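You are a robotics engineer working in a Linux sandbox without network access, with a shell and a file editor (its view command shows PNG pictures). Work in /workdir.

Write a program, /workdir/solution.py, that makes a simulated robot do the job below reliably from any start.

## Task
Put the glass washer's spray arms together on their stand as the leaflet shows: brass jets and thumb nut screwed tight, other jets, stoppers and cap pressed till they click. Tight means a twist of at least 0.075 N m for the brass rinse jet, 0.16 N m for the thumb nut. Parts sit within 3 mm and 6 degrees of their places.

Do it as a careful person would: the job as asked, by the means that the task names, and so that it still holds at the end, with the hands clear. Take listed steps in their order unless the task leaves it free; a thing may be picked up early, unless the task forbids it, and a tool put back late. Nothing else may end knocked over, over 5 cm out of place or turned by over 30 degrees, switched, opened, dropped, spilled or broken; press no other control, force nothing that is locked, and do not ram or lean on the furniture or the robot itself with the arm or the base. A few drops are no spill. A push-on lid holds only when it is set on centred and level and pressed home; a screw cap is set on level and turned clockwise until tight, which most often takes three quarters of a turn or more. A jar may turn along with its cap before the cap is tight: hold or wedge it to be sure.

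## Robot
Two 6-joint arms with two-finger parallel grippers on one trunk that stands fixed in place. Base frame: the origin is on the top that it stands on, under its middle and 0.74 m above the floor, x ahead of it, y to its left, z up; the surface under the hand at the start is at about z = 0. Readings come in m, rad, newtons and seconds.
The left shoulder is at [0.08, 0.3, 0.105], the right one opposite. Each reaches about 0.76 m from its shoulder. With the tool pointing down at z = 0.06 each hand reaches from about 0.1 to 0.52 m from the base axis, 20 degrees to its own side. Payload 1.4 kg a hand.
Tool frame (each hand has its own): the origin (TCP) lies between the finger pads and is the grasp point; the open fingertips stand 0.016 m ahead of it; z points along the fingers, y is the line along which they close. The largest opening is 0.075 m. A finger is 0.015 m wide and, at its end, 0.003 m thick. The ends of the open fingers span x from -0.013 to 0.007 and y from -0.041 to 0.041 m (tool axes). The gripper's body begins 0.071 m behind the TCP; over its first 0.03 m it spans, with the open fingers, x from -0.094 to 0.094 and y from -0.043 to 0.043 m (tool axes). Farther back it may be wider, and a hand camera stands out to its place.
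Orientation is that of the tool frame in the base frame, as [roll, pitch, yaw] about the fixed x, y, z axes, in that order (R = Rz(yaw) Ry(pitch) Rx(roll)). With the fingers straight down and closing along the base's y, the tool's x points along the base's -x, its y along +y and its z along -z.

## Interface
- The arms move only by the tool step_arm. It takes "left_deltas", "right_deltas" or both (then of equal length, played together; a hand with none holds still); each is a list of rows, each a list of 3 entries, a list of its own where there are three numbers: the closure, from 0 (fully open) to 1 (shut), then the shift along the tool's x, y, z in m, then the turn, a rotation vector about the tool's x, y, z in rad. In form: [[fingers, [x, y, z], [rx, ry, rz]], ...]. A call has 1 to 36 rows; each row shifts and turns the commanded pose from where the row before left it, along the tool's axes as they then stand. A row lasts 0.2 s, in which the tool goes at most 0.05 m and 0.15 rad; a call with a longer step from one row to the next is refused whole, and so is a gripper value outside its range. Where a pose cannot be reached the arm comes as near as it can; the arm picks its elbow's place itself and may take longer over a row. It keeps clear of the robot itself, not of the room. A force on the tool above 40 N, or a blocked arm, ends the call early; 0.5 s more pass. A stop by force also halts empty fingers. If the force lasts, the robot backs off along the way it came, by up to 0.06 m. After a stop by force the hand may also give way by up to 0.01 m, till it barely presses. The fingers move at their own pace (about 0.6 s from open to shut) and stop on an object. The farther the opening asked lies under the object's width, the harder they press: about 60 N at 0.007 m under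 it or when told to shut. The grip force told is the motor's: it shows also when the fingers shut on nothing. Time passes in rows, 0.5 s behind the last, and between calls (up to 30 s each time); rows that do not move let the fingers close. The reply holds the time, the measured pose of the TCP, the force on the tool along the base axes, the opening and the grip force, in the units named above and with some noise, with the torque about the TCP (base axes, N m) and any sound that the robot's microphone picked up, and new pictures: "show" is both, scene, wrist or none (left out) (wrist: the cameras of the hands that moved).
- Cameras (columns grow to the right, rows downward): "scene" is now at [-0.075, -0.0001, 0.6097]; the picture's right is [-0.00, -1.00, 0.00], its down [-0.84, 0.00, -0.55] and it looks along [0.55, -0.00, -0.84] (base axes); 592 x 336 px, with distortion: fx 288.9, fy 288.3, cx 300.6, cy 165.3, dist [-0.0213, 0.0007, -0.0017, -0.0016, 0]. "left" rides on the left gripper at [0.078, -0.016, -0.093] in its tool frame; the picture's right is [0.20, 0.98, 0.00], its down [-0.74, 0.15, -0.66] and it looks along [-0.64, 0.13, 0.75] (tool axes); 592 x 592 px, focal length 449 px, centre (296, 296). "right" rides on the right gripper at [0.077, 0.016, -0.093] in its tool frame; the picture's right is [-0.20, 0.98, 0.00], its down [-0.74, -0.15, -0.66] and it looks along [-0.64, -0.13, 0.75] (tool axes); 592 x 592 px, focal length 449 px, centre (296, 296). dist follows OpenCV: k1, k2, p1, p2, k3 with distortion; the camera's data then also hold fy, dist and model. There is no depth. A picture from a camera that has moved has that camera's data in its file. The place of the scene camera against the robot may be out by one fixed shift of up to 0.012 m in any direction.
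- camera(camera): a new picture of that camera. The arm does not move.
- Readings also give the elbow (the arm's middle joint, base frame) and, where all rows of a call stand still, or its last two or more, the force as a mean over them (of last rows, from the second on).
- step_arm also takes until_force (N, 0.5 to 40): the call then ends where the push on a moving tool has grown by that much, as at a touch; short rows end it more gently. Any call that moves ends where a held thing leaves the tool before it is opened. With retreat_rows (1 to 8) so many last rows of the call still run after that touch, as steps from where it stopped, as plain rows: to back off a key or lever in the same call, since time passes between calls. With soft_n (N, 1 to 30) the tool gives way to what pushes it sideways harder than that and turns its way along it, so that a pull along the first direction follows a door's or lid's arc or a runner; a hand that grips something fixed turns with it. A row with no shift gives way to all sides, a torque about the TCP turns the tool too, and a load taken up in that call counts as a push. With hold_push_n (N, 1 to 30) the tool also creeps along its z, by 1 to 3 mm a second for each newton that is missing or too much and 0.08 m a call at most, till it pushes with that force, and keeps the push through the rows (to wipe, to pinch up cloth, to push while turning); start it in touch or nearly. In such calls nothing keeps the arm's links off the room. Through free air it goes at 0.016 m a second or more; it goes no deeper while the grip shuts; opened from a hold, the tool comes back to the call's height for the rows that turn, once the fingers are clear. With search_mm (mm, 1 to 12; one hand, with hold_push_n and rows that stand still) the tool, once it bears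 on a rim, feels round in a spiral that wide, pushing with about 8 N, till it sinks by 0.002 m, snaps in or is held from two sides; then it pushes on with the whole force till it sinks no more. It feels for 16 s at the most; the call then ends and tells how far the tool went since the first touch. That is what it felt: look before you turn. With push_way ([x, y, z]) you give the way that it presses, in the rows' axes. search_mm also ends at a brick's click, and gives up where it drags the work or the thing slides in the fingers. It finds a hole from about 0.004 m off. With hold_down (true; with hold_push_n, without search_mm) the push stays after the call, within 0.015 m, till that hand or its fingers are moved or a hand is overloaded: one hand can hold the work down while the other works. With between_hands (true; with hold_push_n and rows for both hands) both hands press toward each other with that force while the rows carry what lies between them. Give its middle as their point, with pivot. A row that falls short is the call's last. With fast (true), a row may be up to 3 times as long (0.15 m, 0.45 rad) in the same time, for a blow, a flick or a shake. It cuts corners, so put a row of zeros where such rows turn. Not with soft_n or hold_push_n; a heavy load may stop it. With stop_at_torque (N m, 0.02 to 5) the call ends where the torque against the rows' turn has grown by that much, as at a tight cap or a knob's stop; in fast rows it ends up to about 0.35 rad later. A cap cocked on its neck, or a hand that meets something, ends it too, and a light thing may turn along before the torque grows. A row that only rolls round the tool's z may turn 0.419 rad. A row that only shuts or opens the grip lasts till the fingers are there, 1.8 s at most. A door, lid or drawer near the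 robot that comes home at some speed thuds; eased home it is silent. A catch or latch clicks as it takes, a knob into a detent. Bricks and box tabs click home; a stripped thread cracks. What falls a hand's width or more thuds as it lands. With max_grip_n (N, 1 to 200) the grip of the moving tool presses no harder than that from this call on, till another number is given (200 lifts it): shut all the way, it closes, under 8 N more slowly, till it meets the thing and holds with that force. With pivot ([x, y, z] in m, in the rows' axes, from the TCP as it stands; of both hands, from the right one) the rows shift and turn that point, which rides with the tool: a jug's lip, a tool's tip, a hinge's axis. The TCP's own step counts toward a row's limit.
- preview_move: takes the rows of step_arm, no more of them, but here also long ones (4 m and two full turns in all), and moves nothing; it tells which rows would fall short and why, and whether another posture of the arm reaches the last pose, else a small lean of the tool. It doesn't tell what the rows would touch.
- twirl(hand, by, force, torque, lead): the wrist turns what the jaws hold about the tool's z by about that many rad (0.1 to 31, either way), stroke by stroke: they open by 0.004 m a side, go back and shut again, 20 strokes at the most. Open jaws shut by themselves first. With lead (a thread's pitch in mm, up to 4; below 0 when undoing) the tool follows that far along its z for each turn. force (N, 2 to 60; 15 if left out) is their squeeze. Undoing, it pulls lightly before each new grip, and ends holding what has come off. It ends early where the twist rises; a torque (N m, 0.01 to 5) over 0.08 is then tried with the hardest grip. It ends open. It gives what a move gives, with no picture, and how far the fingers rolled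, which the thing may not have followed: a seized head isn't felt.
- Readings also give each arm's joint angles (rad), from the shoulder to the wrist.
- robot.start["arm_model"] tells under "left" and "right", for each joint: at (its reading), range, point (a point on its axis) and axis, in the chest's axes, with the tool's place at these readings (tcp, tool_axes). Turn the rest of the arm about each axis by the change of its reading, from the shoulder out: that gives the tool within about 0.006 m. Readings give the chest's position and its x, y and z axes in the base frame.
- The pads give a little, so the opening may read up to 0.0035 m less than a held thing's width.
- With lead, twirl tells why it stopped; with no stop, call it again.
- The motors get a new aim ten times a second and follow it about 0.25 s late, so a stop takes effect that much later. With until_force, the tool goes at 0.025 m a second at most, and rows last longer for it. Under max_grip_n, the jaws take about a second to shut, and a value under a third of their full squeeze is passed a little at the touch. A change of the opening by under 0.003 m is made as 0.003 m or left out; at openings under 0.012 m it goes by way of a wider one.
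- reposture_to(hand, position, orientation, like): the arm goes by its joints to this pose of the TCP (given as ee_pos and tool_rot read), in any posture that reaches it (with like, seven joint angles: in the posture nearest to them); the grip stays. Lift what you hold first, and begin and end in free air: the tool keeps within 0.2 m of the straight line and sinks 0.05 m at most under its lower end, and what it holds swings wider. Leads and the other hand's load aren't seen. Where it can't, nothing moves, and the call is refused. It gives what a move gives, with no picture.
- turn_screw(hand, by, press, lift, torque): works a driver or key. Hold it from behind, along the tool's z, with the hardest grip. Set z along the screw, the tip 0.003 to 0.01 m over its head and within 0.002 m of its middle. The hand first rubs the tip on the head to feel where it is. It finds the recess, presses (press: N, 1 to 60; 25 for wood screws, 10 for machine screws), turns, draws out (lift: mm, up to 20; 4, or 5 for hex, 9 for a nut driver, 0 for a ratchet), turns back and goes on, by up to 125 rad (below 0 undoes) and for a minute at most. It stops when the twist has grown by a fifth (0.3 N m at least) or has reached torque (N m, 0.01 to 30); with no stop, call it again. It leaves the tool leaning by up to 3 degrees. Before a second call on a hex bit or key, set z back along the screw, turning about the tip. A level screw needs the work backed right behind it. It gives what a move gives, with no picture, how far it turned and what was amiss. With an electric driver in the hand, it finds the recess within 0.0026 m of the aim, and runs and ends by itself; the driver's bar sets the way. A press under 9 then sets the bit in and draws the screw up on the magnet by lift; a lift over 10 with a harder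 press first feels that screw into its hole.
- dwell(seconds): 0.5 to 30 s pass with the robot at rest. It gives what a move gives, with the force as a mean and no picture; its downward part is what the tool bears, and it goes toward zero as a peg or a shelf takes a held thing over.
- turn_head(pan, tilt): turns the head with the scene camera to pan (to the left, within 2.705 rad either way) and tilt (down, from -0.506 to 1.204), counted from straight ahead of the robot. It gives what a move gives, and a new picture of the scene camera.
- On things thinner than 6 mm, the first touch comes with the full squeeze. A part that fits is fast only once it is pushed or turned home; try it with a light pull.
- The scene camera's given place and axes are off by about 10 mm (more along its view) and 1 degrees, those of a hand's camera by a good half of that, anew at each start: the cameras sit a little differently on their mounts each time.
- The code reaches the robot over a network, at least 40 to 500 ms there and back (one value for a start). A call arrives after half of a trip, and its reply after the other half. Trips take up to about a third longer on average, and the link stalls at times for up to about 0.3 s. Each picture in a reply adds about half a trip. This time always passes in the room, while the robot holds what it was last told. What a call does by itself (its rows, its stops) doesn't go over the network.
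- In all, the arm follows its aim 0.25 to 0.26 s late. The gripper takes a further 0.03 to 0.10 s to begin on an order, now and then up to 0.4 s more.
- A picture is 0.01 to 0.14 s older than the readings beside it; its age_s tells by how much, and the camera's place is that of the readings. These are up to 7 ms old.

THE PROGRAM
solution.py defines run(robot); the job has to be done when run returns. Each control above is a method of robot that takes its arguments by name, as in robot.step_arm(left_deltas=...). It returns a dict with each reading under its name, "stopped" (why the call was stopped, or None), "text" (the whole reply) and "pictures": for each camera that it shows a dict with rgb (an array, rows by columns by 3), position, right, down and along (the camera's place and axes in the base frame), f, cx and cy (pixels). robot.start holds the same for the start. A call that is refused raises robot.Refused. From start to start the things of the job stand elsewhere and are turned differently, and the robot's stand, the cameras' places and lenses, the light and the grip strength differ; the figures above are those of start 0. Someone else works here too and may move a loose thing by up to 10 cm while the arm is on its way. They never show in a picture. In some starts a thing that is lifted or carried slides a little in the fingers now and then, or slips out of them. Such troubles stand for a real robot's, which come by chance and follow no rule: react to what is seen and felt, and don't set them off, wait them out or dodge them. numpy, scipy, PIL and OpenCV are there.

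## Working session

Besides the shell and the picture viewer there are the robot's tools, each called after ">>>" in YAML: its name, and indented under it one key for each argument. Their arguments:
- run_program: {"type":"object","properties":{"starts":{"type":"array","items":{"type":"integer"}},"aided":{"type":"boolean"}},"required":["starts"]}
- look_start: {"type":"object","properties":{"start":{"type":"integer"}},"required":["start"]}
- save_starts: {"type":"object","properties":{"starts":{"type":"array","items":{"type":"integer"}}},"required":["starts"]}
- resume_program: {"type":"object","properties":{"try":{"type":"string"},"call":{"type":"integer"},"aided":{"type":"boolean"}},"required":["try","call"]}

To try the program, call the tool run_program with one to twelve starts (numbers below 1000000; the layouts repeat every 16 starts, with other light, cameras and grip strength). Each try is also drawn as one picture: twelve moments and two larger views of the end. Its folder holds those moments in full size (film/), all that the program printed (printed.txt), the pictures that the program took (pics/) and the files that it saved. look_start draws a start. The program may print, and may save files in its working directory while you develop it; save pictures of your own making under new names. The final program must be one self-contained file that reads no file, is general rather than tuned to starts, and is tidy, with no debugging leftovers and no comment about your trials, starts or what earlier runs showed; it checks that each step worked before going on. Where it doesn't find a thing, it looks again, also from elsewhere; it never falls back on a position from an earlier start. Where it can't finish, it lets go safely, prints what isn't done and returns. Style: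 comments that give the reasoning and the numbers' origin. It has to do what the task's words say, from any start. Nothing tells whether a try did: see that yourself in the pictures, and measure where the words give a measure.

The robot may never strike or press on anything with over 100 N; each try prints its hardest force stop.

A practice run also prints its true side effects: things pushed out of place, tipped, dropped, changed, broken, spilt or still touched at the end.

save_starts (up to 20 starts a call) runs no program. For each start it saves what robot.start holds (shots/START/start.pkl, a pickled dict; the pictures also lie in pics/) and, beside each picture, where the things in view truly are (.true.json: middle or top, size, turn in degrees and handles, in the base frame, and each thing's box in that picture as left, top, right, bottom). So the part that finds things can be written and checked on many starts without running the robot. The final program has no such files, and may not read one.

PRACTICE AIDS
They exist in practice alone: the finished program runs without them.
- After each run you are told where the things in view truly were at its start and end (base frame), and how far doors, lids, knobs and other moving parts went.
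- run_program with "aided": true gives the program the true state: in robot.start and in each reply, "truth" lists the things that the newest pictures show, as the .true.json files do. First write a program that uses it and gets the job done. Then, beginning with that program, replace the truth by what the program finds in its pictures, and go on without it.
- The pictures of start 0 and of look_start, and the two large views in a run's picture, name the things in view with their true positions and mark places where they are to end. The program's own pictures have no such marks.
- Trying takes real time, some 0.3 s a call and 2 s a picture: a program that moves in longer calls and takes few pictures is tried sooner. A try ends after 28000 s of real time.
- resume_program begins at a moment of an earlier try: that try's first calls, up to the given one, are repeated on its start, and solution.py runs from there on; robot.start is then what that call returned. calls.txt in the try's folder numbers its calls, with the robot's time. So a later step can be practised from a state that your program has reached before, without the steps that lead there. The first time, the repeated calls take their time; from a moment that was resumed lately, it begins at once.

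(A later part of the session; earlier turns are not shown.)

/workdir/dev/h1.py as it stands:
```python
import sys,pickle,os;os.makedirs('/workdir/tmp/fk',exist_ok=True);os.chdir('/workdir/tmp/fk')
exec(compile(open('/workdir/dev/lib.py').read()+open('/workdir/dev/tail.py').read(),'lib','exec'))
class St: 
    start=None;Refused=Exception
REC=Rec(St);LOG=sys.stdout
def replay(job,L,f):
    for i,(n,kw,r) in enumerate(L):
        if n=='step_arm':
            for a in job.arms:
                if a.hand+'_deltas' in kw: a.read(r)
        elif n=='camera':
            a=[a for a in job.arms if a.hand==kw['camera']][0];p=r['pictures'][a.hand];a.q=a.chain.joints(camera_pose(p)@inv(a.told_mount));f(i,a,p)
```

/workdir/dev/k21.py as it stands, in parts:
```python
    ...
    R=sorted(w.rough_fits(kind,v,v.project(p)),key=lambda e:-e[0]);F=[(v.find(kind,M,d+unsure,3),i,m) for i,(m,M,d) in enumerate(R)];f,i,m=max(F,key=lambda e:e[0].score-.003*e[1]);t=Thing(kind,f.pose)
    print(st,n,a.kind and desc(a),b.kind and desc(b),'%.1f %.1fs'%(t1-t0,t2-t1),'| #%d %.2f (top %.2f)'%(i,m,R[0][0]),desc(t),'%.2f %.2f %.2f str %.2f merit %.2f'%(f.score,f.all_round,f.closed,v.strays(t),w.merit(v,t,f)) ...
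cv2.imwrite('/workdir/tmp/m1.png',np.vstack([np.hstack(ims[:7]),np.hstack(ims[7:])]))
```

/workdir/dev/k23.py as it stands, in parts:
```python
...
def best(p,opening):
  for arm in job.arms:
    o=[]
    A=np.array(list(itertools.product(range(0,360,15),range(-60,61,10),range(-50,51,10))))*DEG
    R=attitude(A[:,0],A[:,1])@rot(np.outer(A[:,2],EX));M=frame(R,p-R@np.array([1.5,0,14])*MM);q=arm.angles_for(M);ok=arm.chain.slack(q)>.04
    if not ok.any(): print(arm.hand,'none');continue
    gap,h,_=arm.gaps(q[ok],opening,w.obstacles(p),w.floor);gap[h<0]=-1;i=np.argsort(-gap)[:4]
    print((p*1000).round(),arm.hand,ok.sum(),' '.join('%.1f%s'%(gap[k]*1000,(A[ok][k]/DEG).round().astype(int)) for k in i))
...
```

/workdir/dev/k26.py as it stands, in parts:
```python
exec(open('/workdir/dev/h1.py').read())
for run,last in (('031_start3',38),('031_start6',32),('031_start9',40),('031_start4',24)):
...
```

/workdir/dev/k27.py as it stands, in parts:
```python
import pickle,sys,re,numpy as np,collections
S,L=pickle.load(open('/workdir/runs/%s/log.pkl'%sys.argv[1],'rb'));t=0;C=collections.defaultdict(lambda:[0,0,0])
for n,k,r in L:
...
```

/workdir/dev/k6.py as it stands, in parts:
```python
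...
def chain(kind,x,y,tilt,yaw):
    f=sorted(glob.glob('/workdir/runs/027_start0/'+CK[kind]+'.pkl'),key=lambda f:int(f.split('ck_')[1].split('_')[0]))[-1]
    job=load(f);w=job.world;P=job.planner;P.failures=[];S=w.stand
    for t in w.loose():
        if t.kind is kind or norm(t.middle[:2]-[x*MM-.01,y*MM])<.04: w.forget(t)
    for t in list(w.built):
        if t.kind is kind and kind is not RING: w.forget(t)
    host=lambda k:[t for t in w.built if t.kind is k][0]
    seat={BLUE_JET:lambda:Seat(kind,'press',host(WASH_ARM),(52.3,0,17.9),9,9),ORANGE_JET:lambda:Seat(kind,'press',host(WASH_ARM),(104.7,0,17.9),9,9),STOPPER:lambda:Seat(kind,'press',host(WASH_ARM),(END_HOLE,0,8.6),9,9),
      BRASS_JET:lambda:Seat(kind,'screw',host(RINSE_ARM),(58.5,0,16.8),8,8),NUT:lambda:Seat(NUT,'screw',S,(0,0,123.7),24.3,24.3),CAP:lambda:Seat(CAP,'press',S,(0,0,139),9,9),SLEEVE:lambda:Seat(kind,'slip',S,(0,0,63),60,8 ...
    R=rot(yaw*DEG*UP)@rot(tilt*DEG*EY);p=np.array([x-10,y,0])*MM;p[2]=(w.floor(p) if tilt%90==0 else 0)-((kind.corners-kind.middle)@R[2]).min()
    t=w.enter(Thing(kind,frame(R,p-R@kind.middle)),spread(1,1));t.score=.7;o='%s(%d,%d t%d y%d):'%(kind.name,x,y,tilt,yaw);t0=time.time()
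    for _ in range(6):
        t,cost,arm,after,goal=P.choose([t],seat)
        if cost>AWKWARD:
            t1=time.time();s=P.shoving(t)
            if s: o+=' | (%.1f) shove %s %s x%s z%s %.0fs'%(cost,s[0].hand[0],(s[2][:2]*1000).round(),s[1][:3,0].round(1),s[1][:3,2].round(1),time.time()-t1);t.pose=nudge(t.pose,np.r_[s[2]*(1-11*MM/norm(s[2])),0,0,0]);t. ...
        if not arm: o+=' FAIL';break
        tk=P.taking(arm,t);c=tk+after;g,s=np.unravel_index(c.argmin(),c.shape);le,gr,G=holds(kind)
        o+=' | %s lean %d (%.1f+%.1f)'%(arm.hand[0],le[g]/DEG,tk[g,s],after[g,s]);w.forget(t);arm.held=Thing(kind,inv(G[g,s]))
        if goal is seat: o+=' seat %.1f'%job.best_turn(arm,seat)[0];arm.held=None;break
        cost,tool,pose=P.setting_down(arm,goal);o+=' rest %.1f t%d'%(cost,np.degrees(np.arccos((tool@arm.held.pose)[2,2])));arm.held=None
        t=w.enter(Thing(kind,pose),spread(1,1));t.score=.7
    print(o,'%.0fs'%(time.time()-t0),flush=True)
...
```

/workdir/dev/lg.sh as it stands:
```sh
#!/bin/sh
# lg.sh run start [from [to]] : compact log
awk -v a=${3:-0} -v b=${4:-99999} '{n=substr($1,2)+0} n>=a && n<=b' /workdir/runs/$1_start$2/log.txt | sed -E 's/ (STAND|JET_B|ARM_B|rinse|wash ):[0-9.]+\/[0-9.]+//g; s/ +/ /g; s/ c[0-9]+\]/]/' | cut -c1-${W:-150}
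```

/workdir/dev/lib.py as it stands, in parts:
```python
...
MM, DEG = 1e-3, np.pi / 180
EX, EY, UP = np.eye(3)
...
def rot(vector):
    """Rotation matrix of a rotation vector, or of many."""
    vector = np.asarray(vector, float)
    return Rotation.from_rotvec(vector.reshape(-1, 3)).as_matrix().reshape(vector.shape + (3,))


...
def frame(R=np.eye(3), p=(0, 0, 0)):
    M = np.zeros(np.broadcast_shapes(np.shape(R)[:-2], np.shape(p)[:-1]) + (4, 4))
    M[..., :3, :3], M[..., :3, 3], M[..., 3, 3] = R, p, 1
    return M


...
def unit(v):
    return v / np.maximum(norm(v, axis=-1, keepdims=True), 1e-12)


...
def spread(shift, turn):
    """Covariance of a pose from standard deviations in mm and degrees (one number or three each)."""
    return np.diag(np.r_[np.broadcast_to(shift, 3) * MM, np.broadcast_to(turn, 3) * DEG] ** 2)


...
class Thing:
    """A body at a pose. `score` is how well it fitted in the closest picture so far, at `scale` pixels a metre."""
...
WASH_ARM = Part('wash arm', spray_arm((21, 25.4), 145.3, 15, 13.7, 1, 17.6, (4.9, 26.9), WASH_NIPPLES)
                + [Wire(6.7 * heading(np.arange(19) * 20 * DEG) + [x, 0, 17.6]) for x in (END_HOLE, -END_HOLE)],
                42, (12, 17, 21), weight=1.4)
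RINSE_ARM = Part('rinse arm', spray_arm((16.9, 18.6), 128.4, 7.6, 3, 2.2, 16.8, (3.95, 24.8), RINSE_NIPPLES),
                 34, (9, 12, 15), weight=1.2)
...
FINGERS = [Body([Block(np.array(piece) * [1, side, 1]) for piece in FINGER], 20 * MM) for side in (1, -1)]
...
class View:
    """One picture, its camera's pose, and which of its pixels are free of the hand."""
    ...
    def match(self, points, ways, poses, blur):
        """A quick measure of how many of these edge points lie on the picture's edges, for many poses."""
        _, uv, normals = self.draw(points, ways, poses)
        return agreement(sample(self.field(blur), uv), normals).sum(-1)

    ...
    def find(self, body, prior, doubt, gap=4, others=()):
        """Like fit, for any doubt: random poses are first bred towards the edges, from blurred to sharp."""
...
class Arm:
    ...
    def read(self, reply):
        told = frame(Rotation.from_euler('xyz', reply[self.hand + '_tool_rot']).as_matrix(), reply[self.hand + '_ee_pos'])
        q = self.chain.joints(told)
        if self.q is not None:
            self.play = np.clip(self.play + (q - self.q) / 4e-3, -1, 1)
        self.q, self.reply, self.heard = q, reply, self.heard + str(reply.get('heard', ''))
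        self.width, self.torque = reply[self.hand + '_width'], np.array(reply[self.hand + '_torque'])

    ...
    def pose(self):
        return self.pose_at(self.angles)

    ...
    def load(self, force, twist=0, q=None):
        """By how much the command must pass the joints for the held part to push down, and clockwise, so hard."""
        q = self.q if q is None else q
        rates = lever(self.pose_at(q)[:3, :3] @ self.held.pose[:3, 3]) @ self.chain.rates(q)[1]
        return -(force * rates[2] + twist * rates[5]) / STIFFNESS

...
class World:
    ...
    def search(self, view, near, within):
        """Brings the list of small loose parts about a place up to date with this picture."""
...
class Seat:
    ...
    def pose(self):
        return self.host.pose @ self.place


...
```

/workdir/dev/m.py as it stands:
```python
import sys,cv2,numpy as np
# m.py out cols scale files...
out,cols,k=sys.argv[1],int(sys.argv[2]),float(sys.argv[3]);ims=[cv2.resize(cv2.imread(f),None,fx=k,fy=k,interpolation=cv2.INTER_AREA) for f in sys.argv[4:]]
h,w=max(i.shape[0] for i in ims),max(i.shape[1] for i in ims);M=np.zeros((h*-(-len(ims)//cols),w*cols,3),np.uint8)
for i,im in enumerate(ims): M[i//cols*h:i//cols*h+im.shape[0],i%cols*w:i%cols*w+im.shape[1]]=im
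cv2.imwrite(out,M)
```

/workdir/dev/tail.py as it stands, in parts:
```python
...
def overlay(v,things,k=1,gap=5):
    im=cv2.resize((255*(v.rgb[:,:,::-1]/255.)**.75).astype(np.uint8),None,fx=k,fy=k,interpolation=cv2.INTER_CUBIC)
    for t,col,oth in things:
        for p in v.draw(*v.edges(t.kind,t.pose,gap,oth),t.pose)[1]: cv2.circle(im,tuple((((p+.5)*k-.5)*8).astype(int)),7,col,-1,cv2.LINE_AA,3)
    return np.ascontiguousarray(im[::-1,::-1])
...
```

View /workdir/runs/032_start4/film.png

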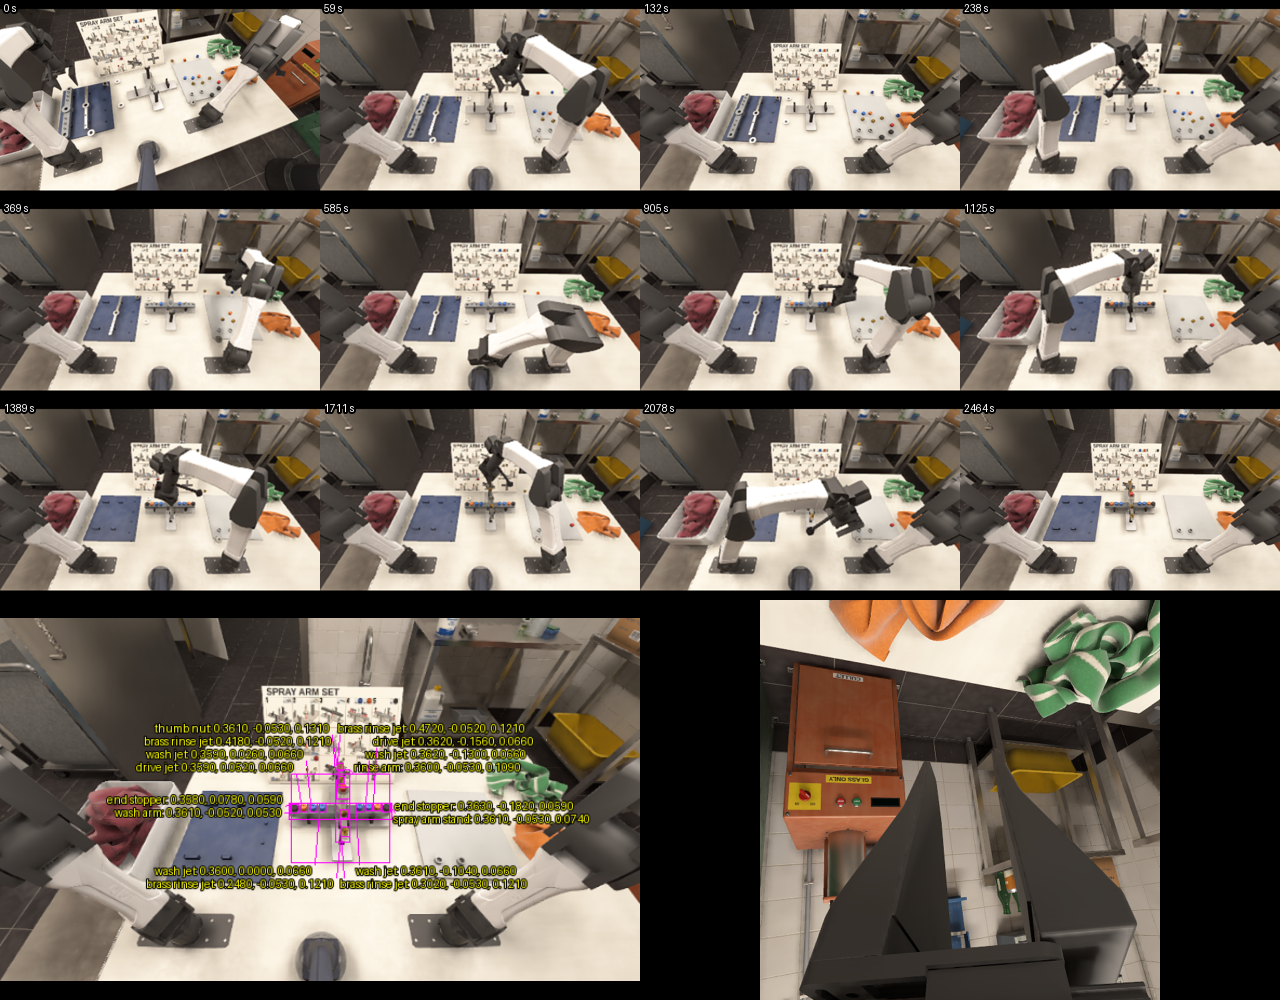

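```bash
cd /workdir && W=170 dev/lg.sh 032 6 0 135 | grep -v width
```

```text
[5 28s] look l d=[ 5. 0.8 -3.8 2.5 -0.5 0.5]
[7 33s] look l d=[-3.5 5.6 -0.6 0.3 -0.1 0.4]
[9 38s] look l d=[ 0.4 -1.4 0.1 -0.1 -0.2 0.6]
[12 51s] look r d=[-2.3 -1.4 -6.6 -1.1 1. 0.7]
[14 56s] look r d=[-1.3 3.2 -0.6 -0.2 0.1 0.5]
[16 62s] look r d=[ 1.5 -0.7 0.5 0.1 -0. 0. ]
[18 70s] plan ring(184,175,12 t0 s0.00) 0.2 right slip
[19 103s] arrived [ 0.6 3.2 0.1 0.8 -0.9 0.1]
[20 103s] look r d=[-3.3 3.1 -1.3 0.1 0. 0.3] +sleeve(178,171,19 t0 s0.49) -ring(184,175,12 t0 s0.00)
[20 103s] SETBACK no ring lies there
[21 103s] look r d=[ 0. 0. -0. 0. -0. 0.]
[21 103s] plan ring(287,134,12 t0 s0.00) 0.2 right slip
[22 125s] arrived [ 0.1 -0.7 -2.5 -0.1 0.2 -0.1]
[23 125s] look r d=[ 2.3 -1.2 0.5 0.1 -0.2 -0.2]
[24 131s] at grasp ring(287,134,12 t0 s0.84) [ 1. 0.5 0.8 0.4 -0. -0. ]
[25 132s] SETBACK the fingers missed the ring
[28 136s] look r d=[ 0.6 0.1 0. 0. -0.1 0.1] +ring(288,133,9 t19 s0.76)
[28 136s] plan ring(288,133,9 t19 s0.76) 1.4 left slip
[30 160s] arrived [-0.3 -1.2 -0.2 -0.7 0.6 -0.3]
[31 160s] look l d=[ 3.4 -3.1 2.4 -0.1 -0.1 0.5] +ring(287,135,12 t0 s0.77) -ring(287,133,9 t19 s0.76)
[31 160s] SETBACK the ring lies otherwise
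[32 160s] look l d=[-0.3 -0.4 0.2 0. -0. 0. ] +ring(347,125,8 t24 s0.58) -ring(351,124,4 t0 s0.00)
[32 160s] plan ring(347,125,8 t24 s0.58) 0.1 right slip
[34 192s] arrived [-1.6 0.4 -1.8 -0.3 0.3 0.2]
[35 192s] look r d=[-1.7 2.5 0.4 -0.2 -0.7 0. ]
[37 201s] at grasp ring(346,126,10 t24 s0.85) [-0.7 -0.3 -1.3 0.1 0.2 -0.2]
[40 213s] arrived [-0.8 -1.7 -1.3 -0.4 0.6 -0.4] cost 1.12 rise 0
[41 213s] look r d=[-0.6 0.5 1.2 0.2 0.1 0.1] HELD 0.38 p[-1.6 -0.2 15.2] ax[ 0.39 -0.05 -0.92]
[44 219s] look r d=[-0.2 0.3 0. 0.1 -0. 0.1] HELD 0.52 p[-2.5 -0.3 15.6] ax[ 0.53 -0.04 -0.85]
[44 219s] miss [-0.42 -0.85] 2.3
[45 223s] down [ 1.1 0.9 89.1 0.3 -0.4 -0.1]
[46 228s] down [-0.4 0.7 18.2 3.9 1. -0.7]
[49 233s] look r d=[-0. 0.3 -0.3 0.2 -0. -0. ]
[49 233s] placed z 26.9 0.60
[49 233s] higher 4.4 0.63
[49 233s] plan wash arm(315,343,27 t0 s0.55) 0.3 left slip
[51 247s] arrived [ 2.9 -1.3 -0.5 -0.3 -0.5 0.3]
[52 247s] look l d=[ 1.8 0.9 -1.2 -0.6 0.3 -0.2]
[53 252s] arrived [-1.1 0.7 -0.6 0. 0.3 0.4]
[54 252s] look l d=[ 0.4 -0.2 0.1 -0.1 0.1 -0. ]
[56 258s] at grasp wash arm(310,338,36 t1 s0.55) [ 0.9 0.4 0.7 0.2 -0.2 -0.2]
[58 266s] arrived [-0.2 -3.1 -2.1 -0.4 -0.4 -0. ] cost 0.81 rise 21
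[59 266s] look l d=[-3.4 0.4 -1.4 0.1 0. -0. ] HELD 0.44 p[13.5 -0. 26.3] ax[-0.49 -0.01 -0.87]
[65 280s] look l d=[-0.2 -0.1 1.1 -0.1 -0. -0. ] HELD 0.44 p[13.6 -0. 26.2] ax[-0.5 -0.01 -0.87]
[65 280s] miss [ 0.47 -7.31] 26.4
[70 290s] look l d=[ 0. -0.1 0.3 -0.1 -0. 0. ] HELD 0.37 p[14.1 -0.1 26.3] ax[-0.54 -0.01 -0.84]
[70 290s] miss [ 1.92 -8.15] 25.8
[75 301s] look l d=[-0. -0. 0.3 -0.1 0. -0. ] HELD 0.36 p[14.2 -0.1 26.2] ax[-0.54 -0.01 -0.84]
[75 301s] miss [ 2.88 -7.89] 25.8
[76 305s] down [ 15.5 -21.8 92.4 -6.6 -3.2 0.3]
[76 305s] SETBACK the wash arm does not go on
[77 308s] arrived [ 6.3 -4.4 -11.9 0.3 0.8 0.3] cost 2.36 rise 21
[78 308s] look l d=[ 1. 0.7 -0.2 0.1 -0.1 0.1] HELD 0.06 p[14.2 -0.1 26.2] ax[-0.54 -0.01 -0.84]
[84 321s] look l d=[-0.7 -0.4 -0.5 -0. 0. -0.1] HELD 0.10 p[14.2 -0.1 26.2] ax[-0.54 -0.01 -0.84]
[84 321s] miss [ 3.14 -4.83] 8.0
[89 330s] look l d=[-0.2 0.5 -0.5 0.1 -0. -0. ] HELD 0.08 p[14.2 -0.1 26.2] ax[-0.54 -0.01 -0.84]
[89 330s] miss [ 3. -5.35] 7.1
[94 339s] look l d=[ 0.3 -0.1 0.1 -0.1 0. 0. ] HELD 0.08 p[14.2 -0.1 26.2] ax[-0.54 -0.01 -0.84]
[94 339s] miss [ 2.53 -4.66] 6.7
[95 344s] down [ 0.4 -2.9 90.5 -2.1 -0.6 -0.7]
[95 344s] SETBACK the wash arm does not go on
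[96 347s] arrived [ 3.6 -3.4 -19.1 1.5 0.8 0.1] cost 3.86 rise 21
[97 347s] look l d=[-0.1 -0.2 0.3 -0. -0. 0. ] HELD 0.07 p[14.2 -0.1 26.2] ax[-0.54 -0.01 -0.84]
[103 359s] look l d=[ 0.5 0.5 -0.1 0. -0. 0. ] HELD 0.12 p[14.2 -0.1 26.2] ax[-0.54 -0.01 -0.84]
[103 359s] miss [ 1.68 -3.17] 7.1
[108 368s] look l d=[-0.2 -0.1 -0.1 0. -0. -0. ] HELD 0.10 p[14.2 -0.1 26.2] ax[-0.54 -0.01 -0.84]
[108 368s] miss [ 1.9 -3.25] 6.4
[113 377s] look l d=[-0.1 0. -0.1 0. -0. -0. ] HELD 0.09 p[14.2 -0.1 26.2] ax[-0.54 -0.01 -0.84]
[113 377s] miss [ 1.78 -3.3 ] 5.7
[114 381s] down [ 0.2 -1.9 89.9 -1.5 -0.7 -0.2]
[114 381s] SETBACK the wash arm does not go on
[117 390s] look l d=[ 0. 0.3 -2.8 0.4 0.1 0. ] HELD 0.09 p[14.2 -0.1 26.2] ax[-0.54 -0.01 -0.84]
[118 393s] down [-6.9 -4.2 1.2 -1.3 2.7 -0.7] cost 0.32 tilt 2
[122 398s] look l d=[ 1.5 -0.5 -1.2 -0.3 -0. -0.2]
[122 398s] plan wash arm(151,75,14 t2 s0.00) 0.2 left slip
[123 408s] arrived [ -5.8 14.5 -13.3 4.6 1.9 -0.2]
[124 408s] look l d=[-0.2 0.6 0.2 0. -0. 0. ]
[125 413s] arrived [ -5.1 10.7 -12. 3.5 1.8 0.4]
[126 413s] look l d=[-0. -0.7 1.6 -0.1 -0. 0. ]
[127 419s] arrived [ -4.1 9.8 -11.8 3.2 1.6 -0.2]
[128 419s] look l d=[ 0.1 -0.2 -0. 0. -0. -0. ]
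[133 432s] at grasp wash arm(152,71,16 t2 s0.00) [-2.3 4.4 -6.5 2.1 0.9 -0.2]
[135 440s] arrived [ -1.7 3.2 -18.5 2.5 1.6 0.4] cost 1.46 rise 32
```

```bash
cd /workdir && python3 dev/m.py tmp/a.png 4 .44 $(for n in 023 028 049 052 054 059 065 075 078 117 122 128; do echo runs/032_start6/v$n.jpg; done); grep -E "^\[(25|57) " runs/032_start6/log.txt | cut -c1-100; W=170 dev/lg.sh 032 6 135 175 | grep -v width
```

```text
[25 132s c68] width 0.0 40.5
[25 132s c68] SETBACK the fingers missed the ring
[57 260s c112] width 0.0413 57.3
[135 440s] arrived [ -1.7 3.2 -18.5 2.5 1.6 0.4] cost 1.46 rise 32
[136 440s] look l d=[-0.1 0.4 -1.4 0.1 0. -0. ] HELD 0.39 p[ 5.7 0. 20.9] ax[-0.7 0. -0.71]
[139 466s] arrived [ -0.6 4.1 -13.1 2.3 1.1 -0. ] cost 0.71 rise 10
[140 466s] look l d=[-0.6 0.4 -0.1 0.1 0.1 -0.1] HELD 0.29 p[ 5.7 0. 20.9] ax[-0.7 0. -0.71]
[146 478s] look l d=[ 0.3 0.4 -0.6 0.1 -0.1 0. ] HELD 0.32 p[ 5.5 0.1 20.6] ax[-0.71 0. -0.71]
[146 478s] miss [-0.58 2.95] -1.4
[151 487s] look l d=[ 0.1 0.2 -0.2 0.1 -0. 0. ] HELD 0.22 p[ 5.5 0.1 20.6] ax[-0.71 0. -0.71]
[151 487s] miss [-0.79 2.83] -1.1
[156 496s] look l d=[-0. 0.2 -0. 0. 0. -0. ] HELD 0.35 p[ 5.6 0.1 20.8] ax[-0.7 0.01 -0.71]
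[156 496s] miss [-0.38 1.23] 1.0
[157 500s] down [-1.1 0.8 86.6 -0.7 -0.4 -0. ]
[157 500s] SETBACK the wash arm does not go on
[158 503s] arrived [-0.7 1.5 -1.6 0.3 0.1 -0.2] cost 2.21 rise 10
[159 503s] look l d=[ 0.1 -0.6 0.6 -0.2 0. 0.1] HELD 0.31 p[ 5.4 0.1 20.6] ax[-0.71 0.01 -0.71]
[162 527s] arrived [-1. -1. -3.1 0.5 0.5 -0.3] cost 2.22 rise 10
[163 527s] look l d=[-0. 0.1 -0. 0. 0. -0. ] HELD 0.37 p[ 5.7 0.1 20.7] ax[-0.7 0.01 -0.72]
[169 541s] look l d=[ 0.4 -0.5 0.6 -0.1 0. 0.1] HELD 0.40 p[ 5.8 0.1 20.9] ax[-0.7 0.01 -0.71]
[169 541s] miss [ 5.77 -11.36] 27.2
[174 552s] look l d=[ 0.2 -0.4 0.6 -0.1 0. 0.1] HELD 0.36 p[ 5.8 0.1 20.9] ax[-0.7 0.01 -0.72]
[174 552s] miss [ 4.68 -9.03] 26.5
```

View /workdir/tmp/a.png

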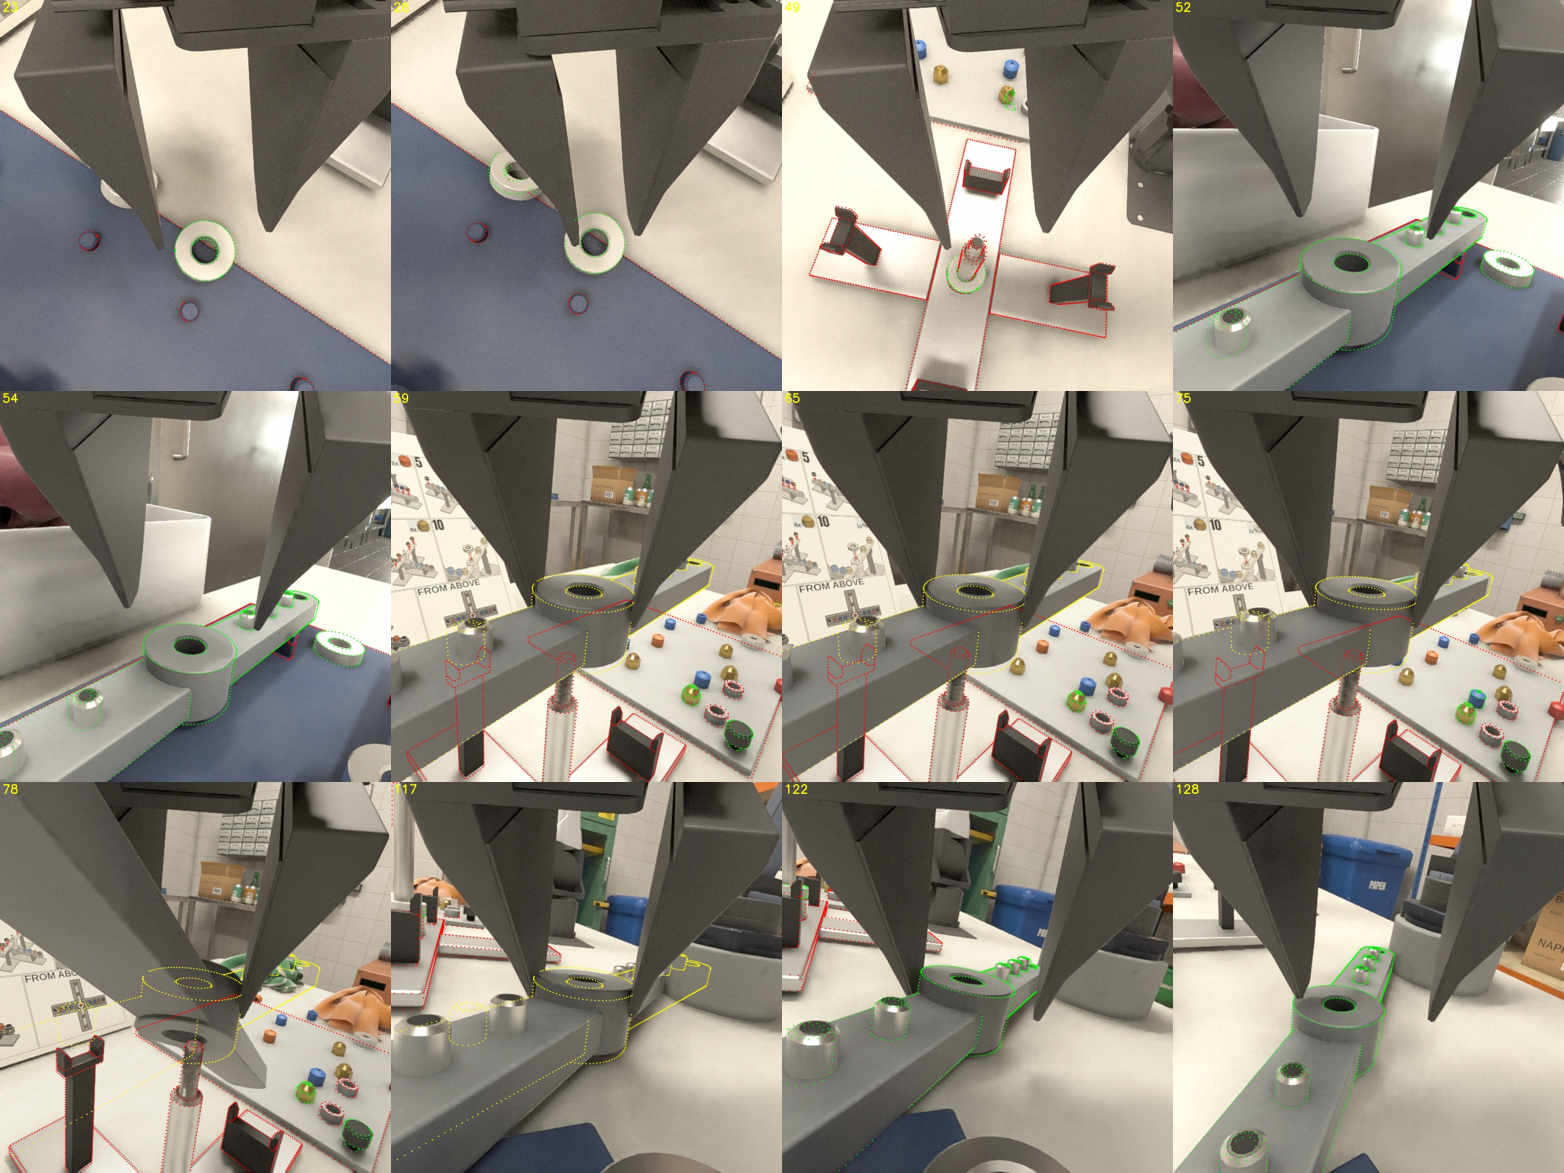

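```bash
cd /workdir && python3 - <<'EOF'
import cv2,numpy as np,pickle
ims=[cv2.imread('runs/032_start6/v%03d.jpg'%n)[330:888,0:700] for n in (59,65,163,169)]
cv2.imwrite('tmp/a.png',np.vstack([np.hstack(ims[:2]),np.hstack(ims[2:])]))
np.set_printoptions(suppress=True,precision=1,linewidth=200)
for s in (3,4,8,6):
    M=pickle.load(open('runs/032_start%d/moves.pkl'%s,'rb'))
    for h in('right','left'):
        b=np.array([m[4] for m in M if m[1]==h])*1000;e=np.array([m[2][-1]-m[3] for m in M if m[1]==h])*1000
        print(s,h,len(b),'bias med',np.median(b,0),'max',np.abs(b).max(0),'|err| 95%',np.percentile(np.abs(e),95,0))
EOF
W=130 dev/lg.sh 032 6 175 275 | grep -E "miss|down|SETB|plan|placed|turned|pressed|arrived"
```

```text
3 right 294 bias med [-3.3 -0.8 -9.3  9.4  3.8  3.7] max [ 9.1  5.4 23.1 21.8  7.2 25.2] |err| 95% [ 5.4  8.5 11.  16.7  6.4 19.3]
3 left 37 bias med [ 0.1 -3.6  1.7 -0.   1.   1.5] max [2.2 6.8 4.6 8.3 2.2 3.1] |err| 95% [ 5.5  8.8 11.4 16.2  6.4  9. ]
4 right 333 bias med [-1.7 -1.1 -9.   4.7  2.9  2. ] max [ 9.1  7.5 19.8 12.   8.4 27.1] |err| 95% [ 8.1 10.2 12.  16.3 11.9 22.2]
4 left 92 bias med [-2.8 -1.6 -3.3  0.  -1.1 -3.3] max [5.7 5.7 8.8 6.6 5.  6.4] |err| 95% [ 4.3 10.4 12.3 13.6 10.8 11.9]
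8 right 247 bias med [ 0.9 -0.8 -7.   3.4  0.2  5.7] max [12.   4.9 19.2 14.6  6.3 28.3] |err| 95% [ 5.5  9.2 15.2 16.1  6.7 21.6]
8 left 55 bias med [ 0.7 -1.  -3.7  5.2  0.7 -0.5] max [2.4 8.9 9.  9.5 5.8 2.7] |err| 95% [ 5.6 11.4 14.2 18.1 12.9 10.7]
6 right 169 bias med [ 1.5 -0.6 -4.1  2.9 -1.4 -0.3] max [29.8 17.2 17.5 12.7  8.  12.7] |err| 95% [12.4 13.8 12.3 16.7  9.3 15.7]
6 left 134 bias med [-3.   9.  10.7  1.5 -1.6 -3.1] max [11.2 40.1 28.6 22.7  8.9  8.6] |err| 95% [ 8.3 34.8 32.2 24.8 10.5  8.9]
[179 563s] miss [ 4.39 -6.73] 25.2
[180 568s] down [ 7. -18.7 107.1 -7. -2.5 -0.8]
[180 568s] SETBACK the wash arm does not go on
[181 572s] arrived [ 1. 1.8 -17.7 2.2 0.9 0.1] cost 3.70 rise 10
[185 596s] arrived [ 0.3 1.6 -19.8 2.3 1.4 0.1] cost 3.72 rise 10
[192 610s] miss [-0.65 0.34] -6.2
[193 614s] down [-0.4 -0.1 68. 0.6 0.4 -0. ]
[194 617s] down [-0.6 -0.3 4.3 0.2 0.4 0.2]
[197 622s] placed z 37.7 0.64
[197 622s] plan blue jet(356,-353,16 t0 s0.00) -0.0 right press
[199 640s] arrived [-0.2 0.3 -0.1 0. 0. -1. ]
[203 650s] arrived [ 1.6 1.5 -1.8 0.5 -0. -0.7] cost 0.29 rise 0
[206 654s] miss [-0.04 -1.48] 4.5
[209 659s] miss [ 0.28 -1.17] 2.8
[212 664s] miss [ 0.23 -0.99] 2.8
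[213 667s] down [ 0.8 0.2 2.2 0.4 -0.3 0.1]
[214 669s] pressed 22 0.8 snap
[217 673s] placed z 56.5 0.81
[217 673s] plan blue jet(340,-473,16 t0 s0.00) -0.0 right press
[218 680s] arrived [-0. -1.2 0.1 0.1 -0.2 0.7]
[222 695s] arrived [ 0.7 1.5 -2.5 0.2 0. -0.3] cost 0.18 rise 0
[225 699s] miss [-1.34 -0.53] 2.9
[228 704s] miss [-0.72 -0.44] 2.8
[229 707s] down [ 0.7 -0.9 3.2 0.1 -0.3 -0.3]
[230 709s] pressed 22 1.6 snap
[233 712s] placed z 56.4 0.85
[233 712s] plan blue jet(321,-561,8 t0 s0.00) -0.0 right press
[234 722s] arrived [-0.6 -0.7 -2.4 0. 0.3 0. ]
[238 740s] arrived [-1.2 0.8 2. 0.6 0.5 -0.7] cost 0.04 rise 0
[243 747s] miss [-0. -1.65] 4.5
[247 754s] miss [-0.04 -1.67] 4.3
[250 759s] miss [ 0.01 -1.64] 4.3
[251 763s] down [ 0.2 -0.3 12.4 0.3 -1.1 0.2]
[251 763s] SETBACK the blue jet does not go on
[252 767s] arrived [-0.4 0.7 -1.9 0.1 0.7 0.4] cost 1.30 rise 0
[259 778s] miss [-0.72 -0.41] 3.9
[260 782s] down [-0.8 0. 12.1 0.8 -1. 0.1]
[261 785s] turned on 36 [-1.7 0.3 12.3 -0. 0.6 -0.8]
[261 785s] SETBACK the blue jet does not go on
[262 789s] arrived [ 0.9 1.1 -1.5 -0.1 0.1 0.3] cost 2.57 rise 0
[267 796s] miss [0.05 0.43] 3.5
[268 799s] down [ 0.4 1.2 11.4 1.3 -1. 0.1]
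[268 799s] SETBACK the blue jet does not go on
[271 810s] down [ 0.6 1.5 4. 0.7 -0.6 0.3] cost 0.17 tilt 0
[274 813s] plan blue jet(245,-359,15 t1 s0.00) 0.2 right press
[275 827s] arrived [-0.3 -0.3 -1.1 0.2 0.5 0.4]
```

View /workdir/tmp/a.png

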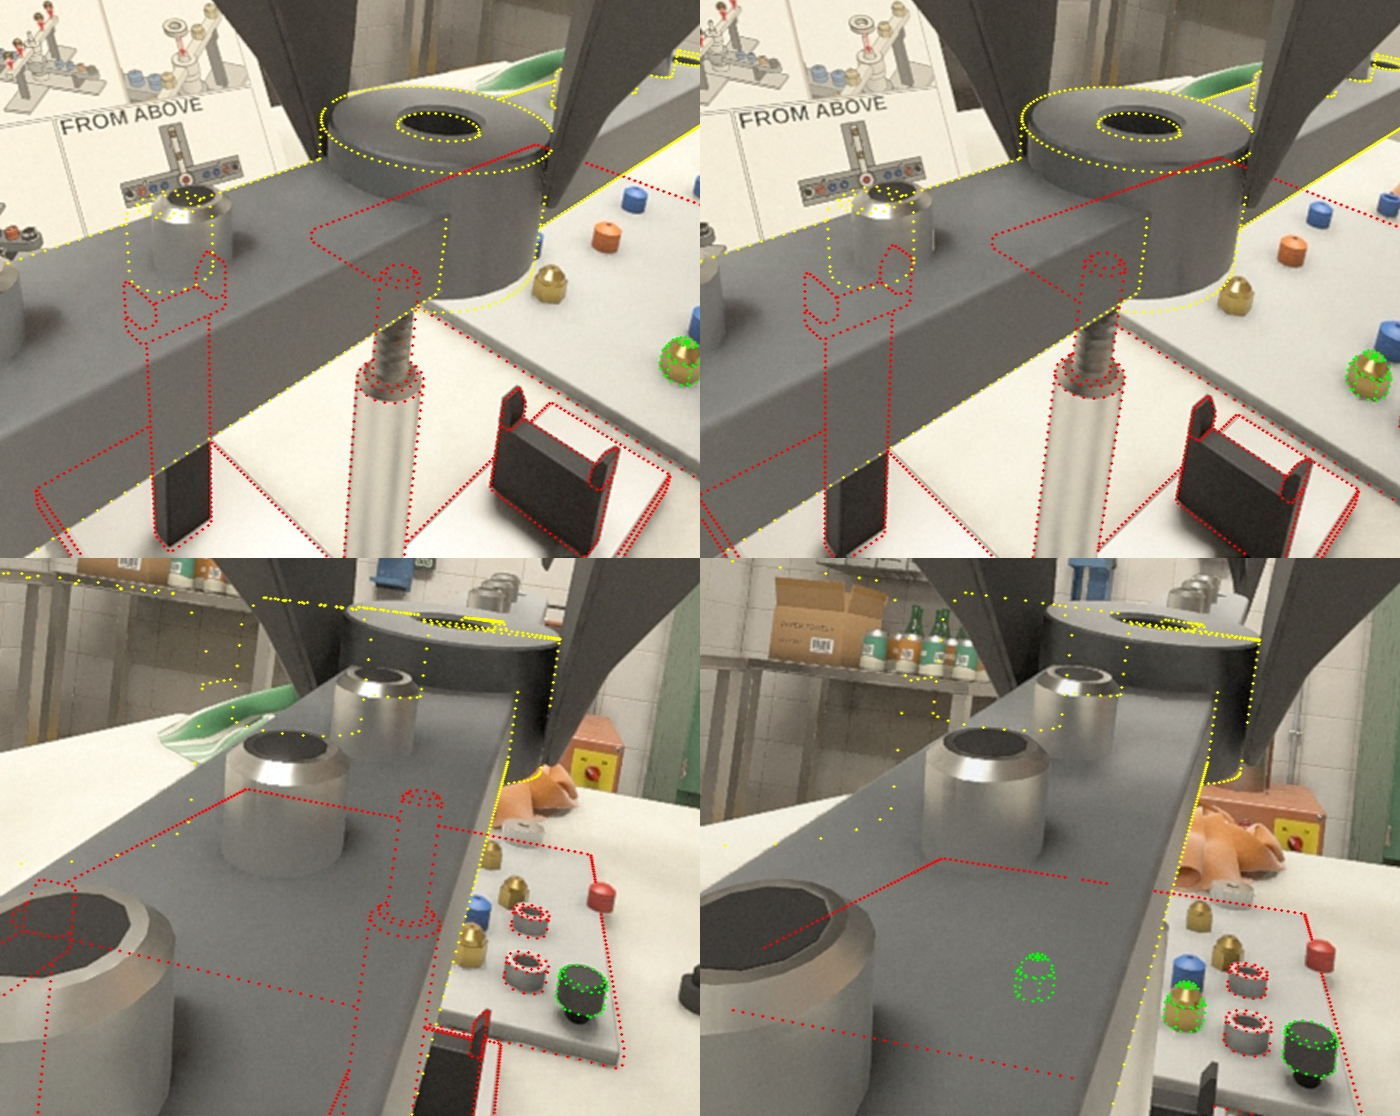

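```bash
cd /workdir && cat > dev/k28.py <<'EOF'
# collect hand views of the spray arms with the pose the program believed
exec(open('/workdir/dev/h1.py').read())
import glob,re
out=[]
for run in ('032_start6','032_start3','032_start4','032_start8','027_start0'):
    S,L=pickle.load(open('/workdir/runs/%s/log.pkl'%run,'rb'))
    lines=open('/workdir/runs/%s/log.txt'%run).read().split('\n');cur=None;held=[]
    for l in lines:
        m=re.match(r'\[(\d+) ',l)
        if not m: continue
        n=int(m.group(1))
        if ' plan ' in l: cur='W' if 'plan wash arm' in l else 'R' if 'plan rinse arm' in l else None
        if cur and ' look ' in l: held.append((n,cur,'HELD' in l,l))
    print(run,[(n,c,int(h)) for n,c,h,l in held])
    for n,c,h,l in held:
        if h: print('    ',n,c,l[l.index('HELD'):][:60]) if run!='032_start6' else 0
EOF
python3 dev/k28.py; ls runs/032_start6/*.pkl runs/032_start3/ck* | tr '\n' ' '
```

```text
032_start6 [(52, 'W', 0), (54, 'W', 0), (59, 'W', 1), (65, 'W', 1), (70, 'W', 1), (75, 'W', 1), (78, 'W', 1), (84, 'W', 1), (89, 'W', 1), (94, 'W', 1), (97, 'W', 1), (103, 'W', 1), (108, 'W', 1), (113, 'W', 1), (117, 'W', 1), (122, 'W', 0), (124, 'W', 0), (126, 'W', 0), (128, 'W', 0), (136, 'W', 1), (140, 'W', 1), (146, 'W', 1), (151, 'W', 1), (156, 'W', 1), (159, 'W', 1), (163, 'W', 1), (169, 'W', 1), (174, 'W', 1), (179, 'W', 1), (182, 'W', 1), (186, 'W', 1), (192, 'W', 1), (197, 'W', 0)]
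032_start3 [(45, 'W', 0), (49, 'W', 1), (52, 'W', 1), (57, 'W', 0), (58, 'W', 0), (61, 'W', 0), (67, 'W', 1), (71, 'W', 1), (76, 'W', 0), (348, 'R', 0), (353, 'R', 1), (357, 'R', 1), (361, 'R', 1), (366, 'R', 0)]
     49 W HELD 0.27 p[10.1  0.  27.1] ax[-0.5  -0.   -0.87]
     52 W HELD 0.30 p[10.1  0.  27.1] ax[-0.5  -0.   -0.87]
     67 W HELD 0.54 p[-5.9 -0.  29.9] ax[ 0.33 -0.   -0.94]
     71 W HELD 0.55 p[-5.9 -0.  29.8] ax[ 0.33 -0.   -0.94]
     353 R HELD 0.50 p[ 8.8 -0.  24. ] ax[-0.5  -0.   -0.87]
     357 R HELD 0.52 p[ 8.7  0.  24.1] ax[-0.5  -0.01 -0.87]
     361 R HELD 0.49 p[ 8.8 -0.  24.1] ax[-0.5  -0.01 -0.86]
032_start4 [(59, 'W', 0), (64, 'W', 1), (70, 'W', 1), (72, 'W', 1), (74, 'W', 1), (79, 'W', 0), (398, 'R', 0), (400, 'R', 0), (405, 'R', 1), (411, 'R', 1), (416, 'R', 0)]
     64 W HELD 0.37 p[ 9.7 -0.  27.2] ax[-0.49  0.   -0.87]
     70 W HELD 0.39 p[ 9.6 -0.  27.3] ax[-0.49  0.   -0.87]
     72 W HELD 0.40 p[ 9.6  0.  27.3] ax[-0.49  0.   -0.87]
     74 W HELD 0.40 p[12.2 -0.2 24.5] ax[-0.49 -0.02 -0.87]
     405 R HELD 0.42 p[ 9.7 -0.  24.9] ax[-0.5   0.   -0.86]
     411 R HELD 0.47 p[ 9.9  0.  24.7] ax[-0.51  0.   -0.86]
032_start8 [(35, 'W', 0), (37, 'W', 0), (42, 'W', 1), (48, 'W', 1), (50, 'W', 1), (55, 'W', 0), (296, 'R', 0), (302, 'R', 1), (308, 'R', 1), (313, 'R', 0)]
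     42 W HELD 0.38 p[ 8.5 -0.  25.4] ax[-0.48  0.01 -0.88]
     48 W HELD 0.44 p[ 8.5 -0.  25.4] ax[-0.48  0.01 -0.88]
     50 W HELD 0.45 p[ 8.4 -0.  25.5] ax[-0.48  0.01 -0.88]
     302 R HELD 0.50 p[ 9.7 -0.1 22.1] ax[-0.5  -0.   -0.86]
     308 R HELD 0.51 p[ 9.8 -0.1 21.9] ax[-0.51 -0.   -0.86]
027_start0 [(42, 'W', 0), (44, 'W', 0), (48, 'W', 1), (53, 'W', 1), (57, 'W', 1), (62, 'W', 0), (226, 'R', 0), (228, 'R', 0), (233, 'R', 1), (238, 'R', 1), (243, 'R', 0)]
     48 W HELD 0.41 p[ 9.1 -0.  26.9] ax[-0.49  0.01 -0.87]
     53 W HELD 0.43 p[ 9.1 -0.1 27. ] ax[-0.49  0.01 -0.87]
     57 W HELD 0.42 p[ 9.  -0.1 27. ] ax[-0.49  0.01 -0.87]
     233 R HELD 0.48 p[11.1  0.  22.2] ax[-0.64 -0.   -0.77]
     238 R HELD 0.42 p[11.1  0.  22.3] ax[-0.63  0.   -0.77]
runs/032_start3/ck_115_blue_jet.pkl runs/032_start3/ck_152_blue_jet.pkl runs/032_start3/ck_180_blue_jet.pkl runs/032_start3/ck_198_orange_jet.pkl runs/032_start3/ck_216_orange_jet.pkl runs/032_start3/ck_253_stopper.pkl runs/032_start3/ck_305_stopper.pkl runs/032_start3/ck_328_sleeve.pkl runs/032_start3/ck_346_ring.pkl runs/032_start3/ck_366_rinse_arm.pkl runs/032_start3/ck_421_brass_jet.pkl runs/032_start3/ck_42_ring.pkl runs/032_start3/ck_475_brass_jet.pkl runs/032_start3/ck_546_brass_jet.pkl runs/032_start3/ck_595_brass_jet.pkl runs/032_start3/ck_609_ring.pkl runs/032_start3/ck_682_thumb_nut.pkl runs/032_start3/ck_710_red_cap.pkl runs/032_start3/ck_76_wash_arm.pkl runs/032_start3/ck_90_blue_jet.pkl runs/032_start6/ck_197_wash_arm.pkl runs/032_start6/ck_217_blue_jet.pkl runs/032_start6/ck_233_blue_jet.pkl runs/032_start6/ck_294_blue_jet.pkl runs/032_start6/ck_348_blue_jet.pkl runs/032_start6/ck_365_orange_jet.pkl runs/032_start6/ck_431_orange_jet.pkl runs/032_start6/ck_49_ring.pkl runs/032_start6/ck_568_stopper.pkl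 runs/032_start6/log.pkl runs/032_start6/moves.pkl 
```

```bash
cd /workdir && cat > dev/k29.py <<'EOF'
exec(open('/workdir/dev/h1.py').read())
import glob,re
SET={'W':[('032_start6',59),('032_start6',163),('032_start3',49),('032_start3',67),('032_start4',64),('032_start8',42),('027_start0',48),('032_start6',117)],
     'R':[('032_start3',353),('032_start4',405),('032_start8',302),('027_start0',233)]}
D={}
for key,items in SET.items():
  kind=WASH_ARM if key=='W' else RINSE_ARM;D[key]=[]
  for run,n in items:
    job=load(glob.glob('/workdir/runs/%s/ck_*wash_arm.pkl'%run)[0]);S,L=pickle.load(open('/workdir/runs/%s/log.pkl'%run,'rb'))
    name,kw,r=L[n-1];hand=kw['camera'];a=[a for a in job.arms if a.hand==hand][0];width=[x[2][hand+'_width'] for x in L[:n] if hand+'_width' in x[2]][-1]
    l=[l for l in open('/workdir/runs/%s/log.txt'%run) if l.startswith('[%d '%n) and 'HELD' in l][0];p=np.array(re.search(r' p\[([^\]]*)\]',l).group(1).split(),float)*MM;ax=unit(np.array(re.search(r'ax\[([^\]]*)\]',l).group(1).split(),float))
    D[key].append(dict(pic=r['pictures'][hand],mount=a.mount,width=width,p=p,ax=ax,name='%s %d'%(run,n)))
def mk(d):
    v=View(d['pic']);v.pose=d['mount'];F=[Thing(b,frame(p=s*d['width']/2*EY)) for b,s in zip(FINGERS,(1,-1))];return v,F
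ims=[]
for key in D:
  kind=WASH_ARM if key=='W' else RINSE_ARM
  for d in D[key]:
    v,F=mk(d);x=unit(np.cross(EY,d['ax']));R0=np.c_[x,np.cross(d['ax'],x),d['ax']];best=None
    for yaw in range(-90,90,15):
      for k in range(2):
        f=v.find(kind,frame(R0@rot(yaw*DEG*UP),d['p']+k*np.array([-4,0,5])*MM),spread((4,.3,4),(4,6,6)),4,F)
        if best is None or f.score>best.score: best=f;by=yaw
    d['pose']=best.pose;print(d['name'],by,'%.2f %.2f'%(best.score,best.all_round),(best.pose[:3,3]*1000).round(1),(d['p']*1000).round(1),best.pose[:3,2],d['width'],flush=True)
    ims.append(overlay(v,[(Thing(kind,best.pose),(0,255,255),F)],1)[150:,:])
pickle.dump(D,open('/workdir/tmp/held.pkl','wb'))
cv2.imwrite('/workdir/tmp/a.png',np.vstack([np.hstack(ims[i:i+3]) for i in range(0,12,3)]))
EOF
time python3 dev/k29.py
```

```text
032_start6 59 -30 0.48 0.28 [10.8 -0.1 29.2] [13.5 -0.  26.3] [-0.47 -0.05 -0.88] 0.0413
032_start6 163 30 0.35 0.09 [ 0.9  0.1 26.3] [ 5.7  0.1 20.7] [-0.71 -0.06 -0.7 ] 0.0413
032_start3 49 -30 0.42 0.26 [11.8 -0.1 26.1] [10.1  0.  27.1] [-0.49 -0.04 -0.87] 0.0408
032_start3 67 -15 0.56 0.42 [-5.7  0.  29.3] [-5.9 -0.  29.9] [ 0.33  0.   -0.94] 0.04
032_start4 64 -30 0.42 0.28 [11.3 -0.1 25.7] [ 9.7 -0.  27.2] [-0.48 -0.04 -0.87] 0.041
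032_start8 42 -30 0.43 0.26 [10.3 -0.  23.8] [ 8.5 -0.  25.4] [-0.47 -0.05 -0.88] 0.0412
027_start0 48 -45 0.44 0.27 [11.  -0.1 25.1] [ 9.1 -0.  26.9] [-0.49 -0.04 -0.87] 0.041
032_start6 117 -15 0.42 0.29 [12.8 -0.1 26.9] [14.2 -0.1 26.2] [-0.64  0.01 -0.77] 0.0403
032_start3 353 -15 0.52 0.45 [ 8.4 -0.  24.3] [ 8.8 -0.  24. ] [-0.5  -0.   -0.87] 0.0333
032_start4 405 15 0.46 0.40 [10.3 -0.  24.1] [ 9.7 -0.  24.9] [-0.51  0.01 -0.86] 0.0324
032_start8 302 -30 0.52 0.43 [10.1 -0.1 21.4] [ 9.7 -0.1 22.1] [-0.51  0.   -0.86] 0.0332
027_start0 233 -90 0.23 0.10 [ 9.5 -0.  31.6] [11.1  0.  22.2] [-0.79 -0.03 -0.61] 0.0323
real	1m2.519s
user	0m59.212s
sys	0m3.450s
```

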